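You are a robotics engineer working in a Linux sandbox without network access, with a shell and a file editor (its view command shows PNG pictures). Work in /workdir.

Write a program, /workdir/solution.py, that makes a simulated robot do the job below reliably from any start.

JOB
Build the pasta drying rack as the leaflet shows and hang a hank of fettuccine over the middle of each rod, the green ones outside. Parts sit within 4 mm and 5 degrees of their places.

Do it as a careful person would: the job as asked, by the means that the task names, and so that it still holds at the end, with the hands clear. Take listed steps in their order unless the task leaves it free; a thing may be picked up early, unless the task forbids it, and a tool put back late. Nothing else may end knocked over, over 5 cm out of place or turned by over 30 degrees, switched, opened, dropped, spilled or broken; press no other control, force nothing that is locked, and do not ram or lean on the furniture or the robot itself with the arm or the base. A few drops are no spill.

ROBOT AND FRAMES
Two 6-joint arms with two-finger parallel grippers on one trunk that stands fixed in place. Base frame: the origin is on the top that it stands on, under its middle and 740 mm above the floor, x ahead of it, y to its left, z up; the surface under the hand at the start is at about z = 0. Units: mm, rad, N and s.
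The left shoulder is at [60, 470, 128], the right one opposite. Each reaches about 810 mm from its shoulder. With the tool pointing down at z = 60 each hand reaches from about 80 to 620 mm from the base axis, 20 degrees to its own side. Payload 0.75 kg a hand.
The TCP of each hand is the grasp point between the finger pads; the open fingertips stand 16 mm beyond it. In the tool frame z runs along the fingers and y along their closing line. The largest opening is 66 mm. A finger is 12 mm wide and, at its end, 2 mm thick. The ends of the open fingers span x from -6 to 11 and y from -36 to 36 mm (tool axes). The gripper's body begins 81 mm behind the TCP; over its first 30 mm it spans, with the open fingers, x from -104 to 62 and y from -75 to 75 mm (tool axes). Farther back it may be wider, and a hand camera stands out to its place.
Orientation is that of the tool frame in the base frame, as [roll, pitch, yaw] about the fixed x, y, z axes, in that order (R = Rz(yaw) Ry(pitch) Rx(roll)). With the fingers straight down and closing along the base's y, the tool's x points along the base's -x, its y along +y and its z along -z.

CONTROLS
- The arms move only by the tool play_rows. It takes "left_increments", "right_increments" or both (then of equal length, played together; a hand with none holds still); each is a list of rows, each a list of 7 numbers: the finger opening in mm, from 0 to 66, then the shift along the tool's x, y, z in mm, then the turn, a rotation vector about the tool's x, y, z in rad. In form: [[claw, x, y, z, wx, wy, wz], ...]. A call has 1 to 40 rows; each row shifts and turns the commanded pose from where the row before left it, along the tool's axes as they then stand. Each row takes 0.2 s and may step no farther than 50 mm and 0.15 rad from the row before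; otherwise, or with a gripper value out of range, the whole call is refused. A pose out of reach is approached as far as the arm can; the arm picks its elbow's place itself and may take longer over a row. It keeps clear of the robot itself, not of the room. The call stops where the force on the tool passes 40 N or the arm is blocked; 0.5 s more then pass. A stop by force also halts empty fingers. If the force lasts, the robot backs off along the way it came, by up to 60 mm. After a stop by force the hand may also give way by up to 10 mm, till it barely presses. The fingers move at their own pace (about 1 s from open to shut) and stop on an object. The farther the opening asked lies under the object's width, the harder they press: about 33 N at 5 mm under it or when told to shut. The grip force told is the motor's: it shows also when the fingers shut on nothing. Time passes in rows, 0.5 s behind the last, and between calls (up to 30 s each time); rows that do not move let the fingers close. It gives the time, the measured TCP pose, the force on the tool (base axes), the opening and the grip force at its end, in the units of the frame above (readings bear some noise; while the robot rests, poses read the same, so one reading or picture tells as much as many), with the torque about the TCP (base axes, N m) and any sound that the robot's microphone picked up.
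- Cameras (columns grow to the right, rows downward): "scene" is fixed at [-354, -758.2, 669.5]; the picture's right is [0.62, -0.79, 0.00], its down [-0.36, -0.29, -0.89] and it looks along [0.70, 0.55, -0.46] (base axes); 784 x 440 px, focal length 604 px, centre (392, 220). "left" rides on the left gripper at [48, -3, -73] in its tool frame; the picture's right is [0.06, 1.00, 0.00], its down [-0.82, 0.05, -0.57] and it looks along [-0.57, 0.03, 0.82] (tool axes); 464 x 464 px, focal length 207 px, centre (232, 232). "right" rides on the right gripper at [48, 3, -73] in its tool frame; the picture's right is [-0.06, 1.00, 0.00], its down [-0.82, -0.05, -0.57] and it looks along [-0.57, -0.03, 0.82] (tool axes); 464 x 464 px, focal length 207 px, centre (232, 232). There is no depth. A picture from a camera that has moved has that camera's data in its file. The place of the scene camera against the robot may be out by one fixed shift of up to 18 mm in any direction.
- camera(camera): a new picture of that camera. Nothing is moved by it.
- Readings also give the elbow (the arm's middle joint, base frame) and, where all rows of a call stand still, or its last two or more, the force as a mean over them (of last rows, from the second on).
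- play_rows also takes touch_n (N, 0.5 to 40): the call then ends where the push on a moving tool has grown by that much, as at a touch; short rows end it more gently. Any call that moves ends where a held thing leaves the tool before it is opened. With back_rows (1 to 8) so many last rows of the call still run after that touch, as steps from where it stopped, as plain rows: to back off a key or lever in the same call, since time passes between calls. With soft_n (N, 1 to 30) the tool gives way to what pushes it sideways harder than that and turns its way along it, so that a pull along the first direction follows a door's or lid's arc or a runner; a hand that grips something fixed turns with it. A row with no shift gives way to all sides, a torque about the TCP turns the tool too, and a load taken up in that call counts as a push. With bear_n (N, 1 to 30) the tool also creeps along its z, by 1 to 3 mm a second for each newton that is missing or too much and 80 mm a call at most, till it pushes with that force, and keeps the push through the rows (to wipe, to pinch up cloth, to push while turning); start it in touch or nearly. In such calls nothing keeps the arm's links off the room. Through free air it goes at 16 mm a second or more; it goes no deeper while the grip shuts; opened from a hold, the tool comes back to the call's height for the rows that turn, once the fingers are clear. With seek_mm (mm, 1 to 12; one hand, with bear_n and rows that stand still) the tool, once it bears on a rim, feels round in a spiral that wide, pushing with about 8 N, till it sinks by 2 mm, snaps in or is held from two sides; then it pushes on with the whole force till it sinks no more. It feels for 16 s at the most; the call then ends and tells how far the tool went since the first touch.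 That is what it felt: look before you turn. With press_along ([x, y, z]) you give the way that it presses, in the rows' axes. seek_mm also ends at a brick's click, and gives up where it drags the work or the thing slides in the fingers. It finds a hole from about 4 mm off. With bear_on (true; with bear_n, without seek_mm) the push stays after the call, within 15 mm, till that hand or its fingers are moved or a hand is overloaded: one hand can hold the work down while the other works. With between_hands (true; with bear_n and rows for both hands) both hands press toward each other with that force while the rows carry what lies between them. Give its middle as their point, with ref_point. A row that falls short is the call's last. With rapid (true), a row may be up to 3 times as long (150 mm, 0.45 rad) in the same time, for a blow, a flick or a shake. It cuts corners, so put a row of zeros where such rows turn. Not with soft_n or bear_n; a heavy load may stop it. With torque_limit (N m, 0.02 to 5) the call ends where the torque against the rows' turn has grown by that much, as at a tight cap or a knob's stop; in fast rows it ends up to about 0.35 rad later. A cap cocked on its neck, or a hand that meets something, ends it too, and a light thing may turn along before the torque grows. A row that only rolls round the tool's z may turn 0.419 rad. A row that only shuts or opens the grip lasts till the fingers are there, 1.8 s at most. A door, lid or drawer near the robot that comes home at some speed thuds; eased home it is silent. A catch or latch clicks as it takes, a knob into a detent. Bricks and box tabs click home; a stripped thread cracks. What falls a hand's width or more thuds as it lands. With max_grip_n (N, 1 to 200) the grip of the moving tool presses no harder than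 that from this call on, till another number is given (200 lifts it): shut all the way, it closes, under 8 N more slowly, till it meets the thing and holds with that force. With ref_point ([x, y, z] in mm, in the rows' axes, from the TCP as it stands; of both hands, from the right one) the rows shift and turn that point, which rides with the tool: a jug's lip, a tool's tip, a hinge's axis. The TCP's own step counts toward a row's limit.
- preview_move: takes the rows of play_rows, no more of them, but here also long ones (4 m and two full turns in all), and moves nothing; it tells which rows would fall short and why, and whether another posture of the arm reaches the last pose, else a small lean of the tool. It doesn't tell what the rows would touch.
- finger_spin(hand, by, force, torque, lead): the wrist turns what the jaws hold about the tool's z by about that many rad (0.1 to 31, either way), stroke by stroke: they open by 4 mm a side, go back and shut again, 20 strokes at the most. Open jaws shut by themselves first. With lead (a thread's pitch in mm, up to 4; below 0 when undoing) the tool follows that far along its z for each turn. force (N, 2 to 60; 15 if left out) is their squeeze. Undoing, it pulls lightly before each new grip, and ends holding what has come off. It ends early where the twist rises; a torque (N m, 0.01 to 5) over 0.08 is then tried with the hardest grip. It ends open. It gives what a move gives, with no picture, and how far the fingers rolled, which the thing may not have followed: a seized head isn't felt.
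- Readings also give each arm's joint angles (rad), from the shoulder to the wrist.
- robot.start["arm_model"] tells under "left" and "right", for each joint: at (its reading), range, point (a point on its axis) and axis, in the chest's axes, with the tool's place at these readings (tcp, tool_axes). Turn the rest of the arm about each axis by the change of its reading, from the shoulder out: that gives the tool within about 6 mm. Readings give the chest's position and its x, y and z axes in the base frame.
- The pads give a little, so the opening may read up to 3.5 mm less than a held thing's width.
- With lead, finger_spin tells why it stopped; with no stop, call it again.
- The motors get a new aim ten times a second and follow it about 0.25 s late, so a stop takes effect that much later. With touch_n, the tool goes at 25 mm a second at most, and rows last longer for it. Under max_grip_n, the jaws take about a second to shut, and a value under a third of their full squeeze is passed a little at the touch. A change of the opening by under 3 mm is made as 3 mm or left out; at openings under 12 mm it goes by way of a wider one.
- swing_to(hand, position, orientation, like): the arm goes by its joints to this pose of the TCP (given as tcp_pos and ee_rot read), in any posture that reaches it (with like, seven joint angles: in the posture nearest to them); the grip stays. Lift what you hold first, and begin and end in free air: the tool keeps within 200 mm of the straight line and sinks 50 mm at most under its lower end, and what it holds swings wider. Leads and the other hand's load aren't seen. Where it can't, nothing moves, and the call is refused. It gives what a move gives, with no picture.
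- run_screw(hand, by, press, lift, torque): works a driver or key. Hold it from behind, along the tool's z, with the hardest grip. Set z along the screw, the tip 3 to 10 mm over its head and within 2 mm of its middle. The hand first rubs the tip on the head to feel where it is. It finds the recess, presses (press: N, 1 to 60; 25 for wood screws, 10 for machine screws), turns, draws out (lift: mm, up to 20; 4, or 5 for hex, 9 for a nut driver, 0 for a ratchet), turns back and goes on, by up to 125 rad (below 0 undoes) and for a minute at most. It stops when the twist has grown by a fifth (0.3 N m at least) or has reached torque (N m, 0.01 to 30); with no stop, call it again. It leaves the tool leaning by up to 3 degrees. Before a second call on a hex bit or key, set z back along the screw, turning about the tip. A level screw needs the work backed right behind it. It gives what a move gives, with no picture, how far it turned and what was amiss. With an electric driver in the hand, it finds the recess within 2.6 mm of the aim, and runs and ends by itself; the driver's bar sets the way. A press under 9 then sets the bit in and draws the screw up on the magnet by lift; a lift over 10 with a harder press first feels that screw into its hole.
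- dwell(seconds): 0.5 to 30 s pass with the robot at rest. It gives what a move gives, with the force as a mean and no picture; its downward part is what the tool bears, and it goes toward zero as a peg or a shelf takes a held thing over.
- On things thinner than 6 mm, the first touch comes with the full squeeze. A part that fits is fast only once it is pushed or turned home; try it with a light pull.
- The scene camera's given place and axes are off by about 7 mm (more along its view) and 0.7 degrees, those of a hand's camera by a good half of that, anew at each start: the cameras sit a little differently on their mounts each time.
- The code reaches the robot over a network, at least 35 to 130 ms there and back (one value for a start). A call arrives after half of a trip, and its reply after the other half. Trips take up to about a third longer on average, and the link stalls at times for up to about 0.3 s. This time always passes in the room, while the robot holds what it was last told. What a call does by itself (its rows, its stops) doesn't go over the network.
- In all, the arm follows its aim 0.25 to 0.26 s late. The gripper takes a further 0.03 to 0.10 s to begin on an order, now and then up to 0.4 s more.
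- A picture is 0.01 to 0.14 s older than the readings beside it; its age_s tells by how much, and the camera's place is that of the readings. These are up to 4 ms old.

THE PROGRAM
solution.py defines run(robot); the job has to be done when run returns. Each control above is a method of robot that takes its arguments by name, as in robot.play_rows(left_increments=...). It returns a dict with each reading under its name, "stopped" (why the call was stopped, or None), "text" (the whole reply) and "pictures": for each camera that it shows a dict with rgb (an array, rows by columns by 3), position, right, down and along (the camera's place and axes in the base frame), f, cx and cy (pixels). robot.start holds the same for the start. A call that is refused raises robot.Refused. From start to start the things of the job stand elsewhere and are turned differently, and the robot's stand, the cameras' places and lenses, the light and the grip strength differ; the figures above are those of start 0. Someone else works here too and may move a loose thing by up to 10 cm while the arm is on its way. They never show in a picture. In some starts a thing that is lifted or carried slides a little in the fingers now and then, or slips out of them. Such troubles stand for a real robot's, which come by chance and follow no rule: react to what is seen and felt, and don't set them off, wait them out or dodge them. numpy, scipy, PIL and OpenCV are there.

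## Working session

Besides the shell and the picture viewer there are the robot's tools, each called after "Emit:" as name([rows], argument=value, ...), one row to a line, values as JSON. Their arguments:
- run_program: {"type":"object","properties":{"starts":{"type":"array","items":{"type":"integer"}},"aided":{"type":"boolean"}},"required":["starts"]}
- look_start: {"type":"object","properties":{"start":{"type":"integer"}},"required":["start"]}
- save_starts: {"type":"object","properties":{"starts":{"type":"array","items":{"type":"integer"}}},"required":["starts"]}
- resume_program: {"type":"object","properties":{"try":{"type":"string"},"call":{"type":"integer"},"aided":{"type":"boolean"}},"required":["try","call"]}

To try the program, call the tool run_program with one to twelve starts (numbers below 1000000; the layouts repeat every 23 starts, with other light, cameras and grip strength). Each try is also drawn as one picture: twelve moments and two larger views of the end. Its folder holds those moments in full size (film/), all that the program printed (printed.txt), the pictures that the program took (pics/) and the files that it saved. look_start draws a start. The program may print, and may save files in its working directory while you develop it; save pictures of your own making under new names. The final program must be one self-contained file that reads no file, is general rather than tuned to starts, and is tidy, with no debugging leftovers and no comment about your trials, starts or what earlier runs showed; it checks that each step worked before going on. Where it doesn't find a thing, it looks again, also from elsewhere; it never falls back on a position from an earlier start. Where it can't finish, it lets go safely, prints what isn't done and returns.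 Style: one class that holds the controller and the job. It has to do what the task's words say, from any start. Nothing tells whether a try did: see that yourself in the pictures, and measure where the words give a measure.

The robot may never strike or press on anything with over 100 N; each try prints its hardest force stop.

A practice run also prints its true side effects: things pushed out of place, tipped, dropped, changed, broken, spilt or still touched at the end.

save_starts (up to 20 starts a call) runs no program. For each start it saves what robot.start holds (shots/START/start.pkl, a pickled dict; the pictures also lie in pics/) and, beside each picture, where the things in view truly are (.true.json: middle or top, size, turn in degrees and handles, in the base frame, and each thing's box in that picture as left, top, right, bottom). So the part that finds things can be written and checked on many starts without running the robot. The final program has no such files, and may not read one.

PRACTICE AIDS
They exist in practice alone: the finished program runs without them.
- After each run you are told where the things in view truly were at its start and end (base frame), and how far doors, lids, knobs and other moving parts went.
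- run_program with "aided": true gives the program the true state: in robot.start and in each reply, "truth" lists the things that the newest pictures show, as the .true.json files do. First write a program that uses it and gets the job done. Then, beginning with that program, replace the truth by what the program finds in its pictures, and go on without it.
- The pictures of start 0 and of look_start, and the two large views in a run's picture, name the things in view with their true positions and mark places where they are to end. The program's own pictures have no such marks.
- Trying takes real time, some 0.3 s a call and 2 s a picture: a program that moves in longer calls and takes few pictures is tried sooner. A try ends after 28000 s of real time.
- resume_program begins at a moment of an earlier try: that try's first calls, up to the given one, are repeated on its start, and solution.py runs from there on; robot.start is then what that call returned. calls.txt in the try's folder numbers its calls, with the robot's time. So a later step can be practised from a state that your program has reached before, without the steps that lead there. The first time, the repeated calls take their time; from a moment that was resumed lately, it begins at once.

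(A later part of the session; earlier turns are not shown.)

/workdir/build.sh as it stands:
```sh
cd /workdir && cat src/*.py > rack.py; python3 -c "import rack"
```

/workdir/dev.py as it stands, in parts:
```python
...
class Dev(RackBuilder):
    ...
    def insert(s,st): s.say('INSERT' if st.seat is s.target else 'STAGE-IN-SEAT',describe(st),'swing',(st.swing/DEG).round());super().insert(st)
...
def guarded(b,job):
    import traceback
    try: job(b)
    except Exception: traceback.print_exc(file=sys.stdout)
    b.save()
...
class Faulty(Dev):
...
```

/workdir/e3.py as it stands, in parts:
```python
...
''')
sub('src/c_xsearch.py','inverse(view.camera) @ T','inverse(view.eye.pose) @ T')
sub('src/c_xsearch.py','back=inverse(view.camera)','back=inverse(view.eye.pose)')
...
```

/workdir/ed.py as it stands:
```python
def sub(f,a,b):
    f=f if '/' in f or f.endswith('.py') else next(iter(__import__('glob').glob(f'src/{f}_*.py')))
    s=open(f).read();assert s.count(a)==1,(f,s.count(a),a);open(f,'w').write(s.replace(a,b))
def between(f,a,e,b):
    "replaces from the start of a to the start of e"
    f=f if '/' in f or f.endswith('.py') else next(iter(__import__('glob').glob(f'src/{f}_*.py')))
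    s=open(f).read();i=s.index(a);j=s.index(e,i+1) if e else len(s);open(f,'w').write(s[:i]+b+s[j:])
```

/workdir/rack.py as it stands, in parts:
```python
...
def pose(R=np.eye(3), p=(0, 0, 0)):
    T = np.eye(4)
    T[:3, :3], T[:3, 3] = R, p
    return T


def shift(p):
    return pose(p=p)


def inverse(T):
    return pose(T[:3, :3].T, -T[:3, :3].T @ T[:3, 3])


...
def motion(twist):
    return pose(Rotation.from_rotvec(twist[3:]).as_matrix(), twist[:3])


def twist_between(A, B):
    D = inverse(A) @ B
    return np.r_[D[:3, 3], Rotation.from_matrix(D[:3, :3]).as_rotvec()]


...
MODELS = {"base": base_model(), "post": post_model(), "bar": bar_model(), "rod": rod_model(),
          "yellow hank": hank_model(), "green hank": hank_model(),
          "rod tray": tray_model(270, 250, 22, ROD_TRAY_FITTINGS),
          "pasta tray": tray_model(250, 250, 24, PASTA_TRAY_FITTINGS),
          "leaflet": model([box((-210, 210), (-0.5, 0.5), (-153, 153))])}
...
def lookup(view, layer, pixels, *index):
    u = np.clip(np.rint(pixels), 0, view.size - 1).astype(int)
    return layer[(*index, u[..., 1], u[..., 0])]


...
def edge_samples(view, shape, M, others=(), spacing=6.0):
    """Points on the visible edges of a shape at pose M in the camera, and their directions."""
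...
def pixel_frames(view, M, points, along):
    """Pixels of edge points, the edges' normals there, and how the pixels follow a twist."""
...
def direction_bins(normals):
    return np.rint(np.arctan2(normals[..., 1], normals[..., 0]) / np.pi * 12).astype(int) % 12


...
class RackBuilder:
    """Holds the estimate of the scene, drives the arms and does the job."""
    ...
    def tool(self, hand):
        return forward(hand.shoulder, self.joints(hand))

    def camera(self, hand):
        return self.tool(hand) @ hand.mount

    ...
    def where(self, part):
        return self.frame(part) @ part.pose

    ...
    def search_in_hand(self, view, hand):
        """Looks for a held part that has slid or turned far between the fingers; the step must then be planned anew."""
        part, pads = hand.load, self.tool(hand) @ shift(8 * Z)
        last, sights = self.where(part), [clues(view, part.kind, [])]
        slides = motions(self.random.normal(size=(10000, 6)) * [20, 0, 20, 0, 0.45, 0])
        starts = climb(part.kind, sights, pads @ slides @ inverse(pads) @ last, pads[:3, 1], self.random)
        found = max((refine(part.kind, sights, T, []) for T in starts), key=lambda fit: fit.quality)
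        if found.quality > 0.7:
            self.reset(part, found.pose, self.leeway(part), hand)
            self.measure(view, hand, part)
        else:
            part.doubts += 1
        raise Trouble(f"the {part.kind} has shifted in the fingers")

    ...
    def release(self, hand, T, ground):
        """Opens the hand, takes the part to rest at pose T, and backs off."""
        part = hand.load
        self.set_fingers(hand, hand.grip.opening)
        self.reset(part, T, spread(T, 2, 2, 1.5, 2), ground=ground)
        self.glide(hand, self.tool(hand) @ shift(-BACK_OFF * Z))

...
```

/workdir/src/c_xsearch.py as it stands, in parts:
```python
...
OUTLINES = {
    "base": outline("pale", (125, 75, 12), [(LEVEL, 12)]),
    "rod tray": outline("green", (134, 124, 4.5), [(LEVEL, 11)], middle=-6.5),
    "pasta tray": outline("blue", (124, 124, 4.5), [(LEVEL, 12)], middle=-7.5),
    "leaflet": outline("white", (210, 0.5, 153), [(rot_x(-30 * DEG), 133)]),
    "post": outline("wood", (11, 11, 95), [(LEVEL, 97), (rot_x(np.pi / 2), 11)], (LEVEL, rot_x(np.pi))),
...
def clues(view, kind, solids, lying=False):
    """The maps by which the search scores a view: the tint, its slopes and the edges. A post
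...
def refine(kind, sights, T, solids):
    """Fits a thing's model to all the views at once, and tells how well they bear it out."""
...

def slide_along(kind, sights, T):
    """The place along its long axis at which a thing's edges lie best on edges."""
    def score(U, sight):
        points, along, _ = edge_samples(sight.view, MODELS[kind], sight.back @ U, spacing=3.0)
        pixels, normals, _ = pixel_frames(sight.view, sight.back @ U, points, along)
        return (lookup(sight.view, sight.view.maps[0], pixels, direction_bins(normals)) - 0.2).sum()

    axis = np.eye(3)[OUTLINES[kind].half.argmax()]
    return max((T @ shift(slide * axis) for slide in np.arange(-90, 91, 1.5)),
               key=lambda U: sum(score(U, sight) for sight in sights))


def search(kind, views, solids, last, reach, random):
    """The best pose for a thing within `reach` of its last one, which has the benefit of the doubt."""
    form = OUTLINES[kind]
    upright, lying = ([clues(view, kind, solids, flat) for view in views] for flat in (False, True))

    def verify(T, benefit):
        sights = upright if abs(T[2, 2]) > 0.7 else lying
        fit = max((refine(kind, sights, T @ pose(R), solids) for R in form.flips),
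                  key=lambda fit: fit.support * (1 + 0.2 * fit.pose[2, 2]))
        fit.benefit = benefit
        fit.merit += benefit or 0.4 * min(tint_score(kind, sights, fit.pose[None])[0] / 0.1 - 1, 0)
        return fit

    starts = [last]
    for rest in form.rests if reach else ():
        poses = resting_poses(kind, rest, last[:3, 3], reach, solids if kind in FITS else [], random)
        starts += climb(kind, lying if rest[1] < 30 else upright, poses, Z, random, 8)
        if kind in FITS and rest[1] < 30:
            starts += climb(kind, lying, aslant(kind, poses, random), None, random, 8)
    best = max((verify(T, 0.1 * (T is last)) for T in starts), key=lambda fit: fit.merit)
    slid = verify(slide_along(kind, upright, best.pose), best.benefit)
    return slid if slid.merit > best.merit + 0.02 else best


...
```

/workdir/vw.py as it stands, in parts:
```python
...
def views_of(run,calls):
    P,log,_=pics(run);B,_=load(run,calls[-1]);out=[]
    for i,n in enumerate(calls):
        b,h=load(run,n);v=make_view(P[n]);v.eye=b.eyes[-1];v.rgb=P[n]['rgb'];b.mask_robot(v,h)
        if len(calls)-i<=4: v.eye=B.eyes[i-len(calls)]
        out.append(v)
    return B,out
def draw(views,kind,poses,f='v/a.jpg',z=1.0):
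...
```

```bash
cd /workdir && cat snap.py | head -30; cat > s5.py <<'EOF'
from vw import *
for run,n in [('030_start120',47)]+[tuple((a.split(':')[0],int(a.split(':')[1]))) for a in sys.argv[1:]]:
    b,V=views_of(run,[n]);h=[h for h in b.hands if h.load][0];v=V[0];p=h.load;T0=b.where(p);t=time.time()
    print(p.kind,p.quality,p.doubts)
    try: RackBuilder.search_in_hand(b,v,h)
    except Trouble as e: print(e)
    print(p.quality,p.doubts,(twist_between(T0,b.where(p))*[1,1,1,57,57,57]).round(1),time.time()-t)
    draw(V,p.kind,[b.where(p),T0],z=1.6)
EOF
python3 s5.py; grep -E "^(4[0-9]|5[0-9]) " runs/030_start120/log.txt | cut -c1-150
```

```text
from dev import *
def load(run,n,which=2):
    b=RackBuilder.__new__(RackBuilder);x=pickle.load(open(f'/workdir/runs/{run}/ov/{n:03d}.pkl','rb'));restore(b,x[which]);return b,b.hands[x[0]=='right']
if __name__=='__main__':
  for n in sys.argv[2:]:
    for w in (1,2):
        b,h=load(sys.argv[1],int(n),w)
        print(n,w,*[p.kind[:2]+ypr(b.where(p))+'L'*p.lost for p in b.parts][:7],(h.errors[0]/DEG).round(1))
post 0.20507330971970525 1
the post has shifted in the fingers
0.20507330971970525 2 [0. 0. 0. 0. 0. 0.] 0.40113401412963867
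43   look r ro97/18 ro73/19 ro88/17 ro87/20 po*94/75
43 held 21.0 [-0.5 -0.1  0.   0.1 -0.7  0.1]
43 FAULT ('lift', 'post')
45 INSERT r w22 l76 c0.4+0.0 at [214. -21. 101.] swing [0. 0.]
47   look r ro94/21 ro43/48 ro79/53 ro84/59 ro71/64 po95/65 po*9/75
47      truth rack post [221.0, -45.0, 115.0] -80.0 26
49   look l ba90/63 pa93/21 ba72/62 ba72/35 gr95/13 ye90/18 po*23/132
50   at [ 0.1 11.8 47.4] miss [ 1.2 10.6 14.7] F [ 2.  6. 12.]
51   look r ro97/23 ro83/47 ro62/33 po*2/76
52   look l ba90/63 pa86/21 ba75/63 ba73/35 gr95/12 ye91/18 po*16/129
53   at [-1.6 12.7 46.8] miss [-0.8 11.9 18.8] F [ 0.  8. 16.]
54   at [-2.9 10.2 46.5] miss [-2.2  9.5 19.7] F [-3.  6. 19.]
55   at [-2.2  8.1 45.9] miss [-1.5  7.4 20.3] F [-6.  4. 22.]
56   at [-2.7  9.3 33.3] miss [-1.6  8.2 15.6] F [-3.  7. 20.]
57   at [-1.6  5.7 30.8] miss [-6.3 10.5 13.5] F [-6.  5. 18.]
58   at [  4.  -10.4   6.4] miss [ 1.4 -7.9 -6.2] F [ 1.  1. -6.]
59   at [-0.1 -9.8  1.7] miss [-1.2 -8.8 -9.3] F [ 0. -0. -7.]
```

View /workdir/v/a.jpg

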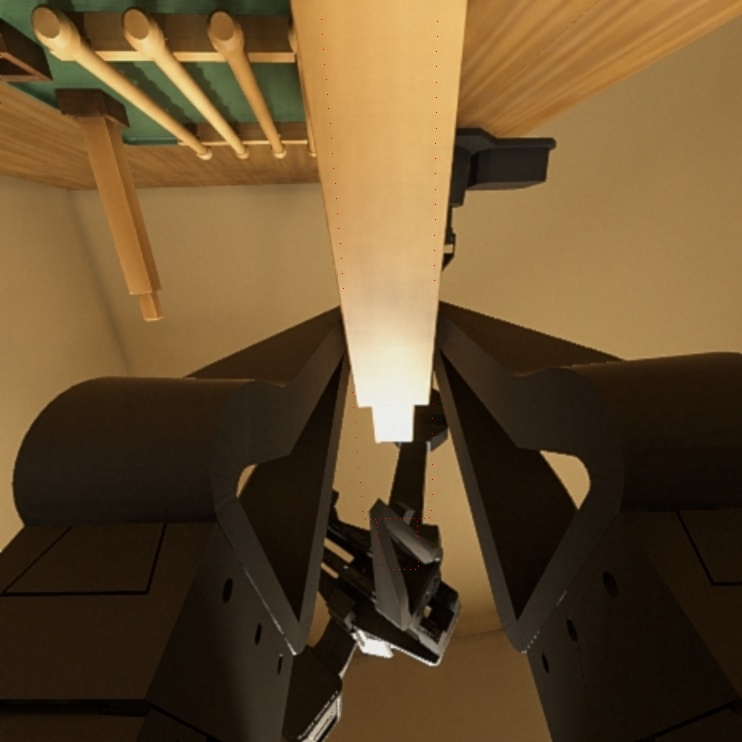

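```bash
cd /workdir && python3 - <<'EOF'
from ed import *
f='src/c_xsearch.py'
between(f,'def slide_along(','def search(','''def edge_score(kind, sights, T):
    """How well the edges of a thing's model lie on edges."""
    total = 0
    for sight in sights:
        points, along, _ = edge_samples(sight.view, MODELS[kind], sight.back @ T, spacing=3.0)
        pixels, normals, _ = pixel_frames(sight.view, sight.back @ T, points, along)
        total += (lookup(sight.view, sight.view.maps[0], pixels, direction_bins(normals)) - 0.2).sum()
    return total


def search_between_pads(kind, view, last, pads, random):
    """The best pose for a part that has slid and turned between the fingers' pads."""
    def slid(twist):
        return pads @ motion(twist) @ inverse(pads) @ last

    sights, size = [clues(view, kind, [])], np.array([20, 0, 20, 0, 0.45, 0])
    twists = random.normal(size=(2500, 6)) * size
    for stage in range(3):
        best = np.array(sorted(twists, key=lambda twist: -edge_score(kind, sights, slid(twist)))[:12])
        twists = np.vstack([best, np.repeat(best, 40, 0) + random.normal(size=(480, 6)) * size * 0.2 * 0.5 ** stage])
    return max((refine(kind, sights, slid(twist), []) for twist in best), key=lambda fit: fit.support)


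''')
sub(f,'''    slid = verify(slide_along(kind, upright, best.pose), best.benefit)
''','''    slides = (best.pose @ shift(by * np.eye(3)[form.half.argmax()]) for by in np.arange(-90, 91, 1.5))
    slid = verify(max(slides, key=lambda T: edge_score(kind, upright, T)), best.benefit)
''')
between('d','        part, pads = hand.load, self.tool(hand) @ shift(8 * Z)','        if found.quality > 0.7:','''        part = hand.load
        found = search_between_pads(part.kind, view, self.where(part), self.tool(hand) @ shift(8 * Z), self.random)
''')
EOF
sh build.sh; python3 s5.py; grep -E "look .*\*[0-6][0-9]?/" runs/0[23]*/log.txt | grep -v 030_start120 | awk -F: '{print $1, $2}' | sed 's|runs/||; s|/log.txt||' | awk '{for(i=5;i<=NF;i++) if ($i ~ /\*/) print $1,$2,$4,$i}' | tail -40 | column -c 200
```

```text
post 0.20507330971970525 1
the post has shifted in the fingers
0.20507330971970525 2 [0. 0. 0. 0. 0. 0.] 2.062971353530884bash: column: command not found
```

View /workdir/v/a.jpg

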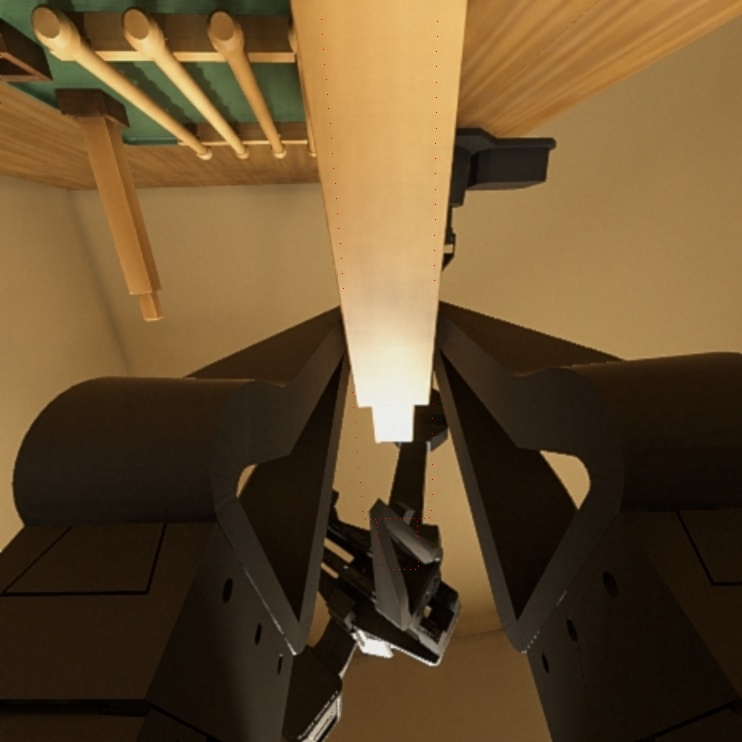

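```bash
cd /workdir && cat > s6.py <<'EOF'
from vw import *
b,V=views_of('030_start120',[47]);h=[h for h in b.hands if h.load][0];v=V[0];p=h.load;T0=b.where(p);pads=b.tool(h)@shift(8*Z)
print(h.name,h.width,(inverse(pads)@T0).round(2),(inverse(v.eye.pose)@b.camera(h)).round(2))
F=[search_between_pads(p.kind,v,T0,pads,np.random.default_rng(s)) for s in range(3)]
for f in F: print(f.quality,f.support,(twist_between(np.eye(4),inverse(pads)@f.pose@inverse(T0)@pads)*[1,1,1,57,57,57]).round(1))
draw(V,p.kind,[f.pose for f in F],z=1.6)
im=cv2.imread('v/a.jpg');cv2.imwrite('v/a.jpg',np.hstack([im,cv2.resize(np.dstack([(v.depth>100)*255,np.clip(v.maps[0].max(0),0,1)*400,(v.depth>0)*100]).clip(0,255).astype(np.uint8),im.shape[:2])]))
EOF
python3 s6.py
```

```text
right 21.0 [[-0.   -0.25 -0.97  9.48]
 [-1.    0.    0.    0.08]
 [ 0.    0.97 -0.25  2.05]
 [ 0.    0.    0.    1.  ]] [[ 1.    0.    0.    0.  ]
 [-0.    1.    0.    0.  ]
 [-0.   -0.    1.   -0.01]
 [ 0.    0.    0.    1.  ]]
0.6532956917874169 18.09493216246875 [-43.1   1.    4.9  -2.4  23.8  -0.6]
0.6496917802188887 17.0563024725829 [-40.2   0.9   3.9  -2.2  23.4  -0.6]
0.6496930383372984 17.94079350419864 [-43.    0.2   4.7   2.4  23.7  -0.4]
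```

View /workdir/v/a.jpg

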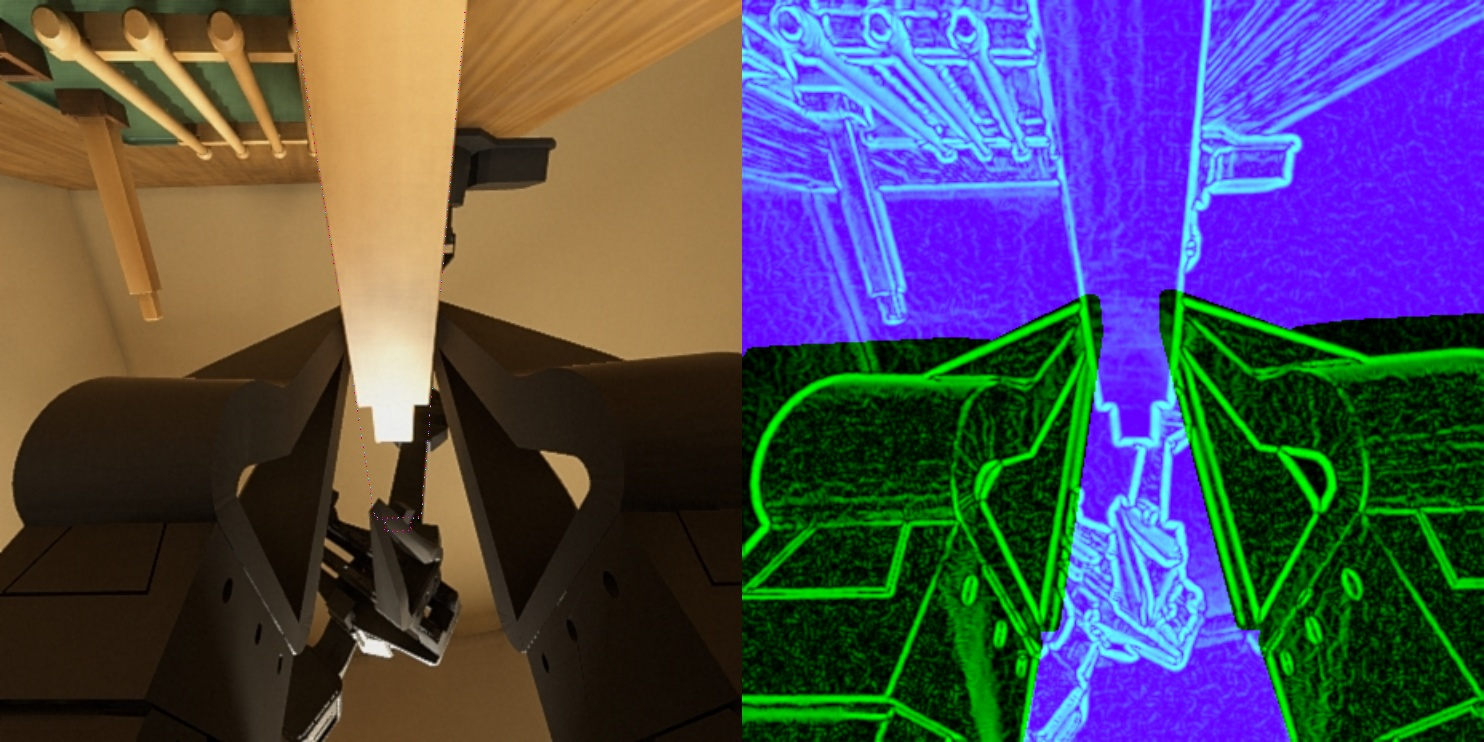

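```bash
cd /workdir && python3 - <<'EOF'
from ed import *
f='src/c_xsearch.py'
sub(f,'''    return max((refine(kind, sights, slid(twist), []) for twist in best), key=lambda fit: fit.support)
''','''    turned = max((refine(kind, sights, slid(twist), []) for twist in best), key=lambda fit: fit.support)
    return max((refine(kind, sights, T, []) for T in slides(kind, turned.pose, 5)), key=lambda fit: fit.quality)
''')
sub(f,'''def search_between_pads(''','''def slides(kind, T, step):
    """Poses along a thing's long axis."""
    return [T @ shift(by * np.eye(3)[OUTLINES[kind].half.argmax()]) for by in np.arange(-90, 91, step)]


def search_between_pads(''')
sub(f,'''    slides = (best.pose @ shift(by * np.eye(3)[form.half.argmax()]) for by in np.arange(-90, 91, 1.5))
    slid = verify(max(slides, key=''','''    slid = verify(max(slides(kind, best.pose, 1.5), key=''')
EOF
sh build.sh; python3 s6.py;  python3 s5.py; grep -E "look .*\*[0-6]?[0-9]/" runs/0[23]*/log.txt | grep -v 030_start120 | sed 's|runs/||; s|/log.txt:| |' | awk '{for(i=5;i<=NF;i++) if ($i ~ /\*/) printf "%s:%s %s %s | ", $1,$2,$4,$i}' | tail -c 1800
```

```text
right 21.0 [[-0.   -0.25 -0.97  9.48]
 [-1.    0.    0.    0.08]
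 [ 0.    0.97 -0.25  2.05]
 [ 0.    0.    0.    1.  ]] [[ 1.    0.    0.    0.  ]
 [-0.    1.    0.    0.  ]
 [-0.   -0.    1.   -0.01]
 [ 0.    0.    0.    1.  ]]
0.7396550841803947 12.242053452398713 [37.5 -0.3 -8.3 -0.3 25.9 -0.3]
0.7395626798078319 12.23811865189533 [37.5 -0.3 -8.3 -0.3 25.9 -0.3]
0.7397547147633601 12.246886106779518 [37.5 -0.3 -8.3 -0.3 25.9 -0.3]
post 0.20507330971970525 1
the post has shifted in the fingers
0.8459793159668674 0 [  0.2 -21.5 -33.2 -25.9  -0.1   0.6] 3.033250093460083
025_start32:172 l ro*69/52 | 025_start35:61 r po*65/106 | 025_start35:64 r po*35/98 | 025_start35:78 l po*23/129 | 025_start35:91 l po*22/128 | 025_start35:104 l po*22/130 | 025_start35:117 l po*22/129 | 025_start35:130 l po*22/129 | 025_start35:143 l po*24/130 | 025_start35:145 r po*25/122 | 025_start35:147 l po*17/135 | 025_start35:148 r po*18/134 | 025_start35:156 l po*29/120 | 025_start35:157 r po*20/105 | 025_start35:264 l po*41/30 | 025_start35:267 l po*39/33 | 025_start35:276 l po*20/47 | 027_start61:411 l gr*67/30 | 029_start102:293 r ye*68/52 | 029_start104:240 l ro*66/50 | 029_start112:325 r ye*67/33 | 030_start117:488 r ro*67/113 | 030_start117:492 r ro*68/106 | 030_start117:496 r ro*66/106 | 030_start117:509 r ro*63/107 | 030_start117:513 r ro*64/102 | 030_start117:517 r ro*66/99 | 030_start118:81 r po*65/31 | 030_start118:553 l ro*65/47 | 030_start118:576 l gr*69/16 | 030_start118:581 l gr*68/14 | 030_start119:324 r ro*67/88 | 
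```

```bash
cd /workdir && sed -i 's/if found.quality > 0.7:/if found.quality > 0.68:/' src/d_core.py && sh build.sh; python3 s5.py 030_start117:509 030_start118:81 025_start35:64 2>&1 | tail -12; grep -h "truth rack post" runs/025_start35/log.txt | head -5; cat > solution.py <<'EOF'
import sys;sys.path.insert(0,'/workdir')
from dev import *
Faulty.plans=[[('lift','post'),('over','rod')],[],[('over','post'),('lift','green hank')],[],[('over','bar'),('over','yellow hank')],[]]
def run(robot): guarded(Faulty(robot),full)
EOF
: > counter
```

```text
post 0.20507330971970525 1
the post has shifted in the fingers
0.8459793159668674 0 [  0.2 -21.5 -33.2 -25.9  -0.1   0.6] 3.3002841472625732
rod 0.6455547194077148 0
the rod has shifted in the fingers
0.8589219078926283 0 [-46.4   0.3   4.2  -5.9  -4.4  -0.7] 2.999312400817871
post 0.6853623709930554 0
the post has shifted in the fingers
0.6853623709930554 1 [0. 0. 0. 0. 0. 0.] 2.6468911170959473
post 0.35244364265411243 1
the post has shifted in the fingers
0.35244364265411243 2 [0. 0. 0. 0. 0. 0.] 3.373455047607422
57      truth rack post [418.0, 266.0, 140.0] -90.0 0
59      truth rack post [337.0, -14.0, 148.0] -72.0 1
63      truth rack post [328.0, -39.0, 129.0] -84.0 6
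72      truth rack post [317.0, 416.0, 305.0] -13.0 6
78      truth rack post [373.0, -2.0, 156.0] -79.0 43
```

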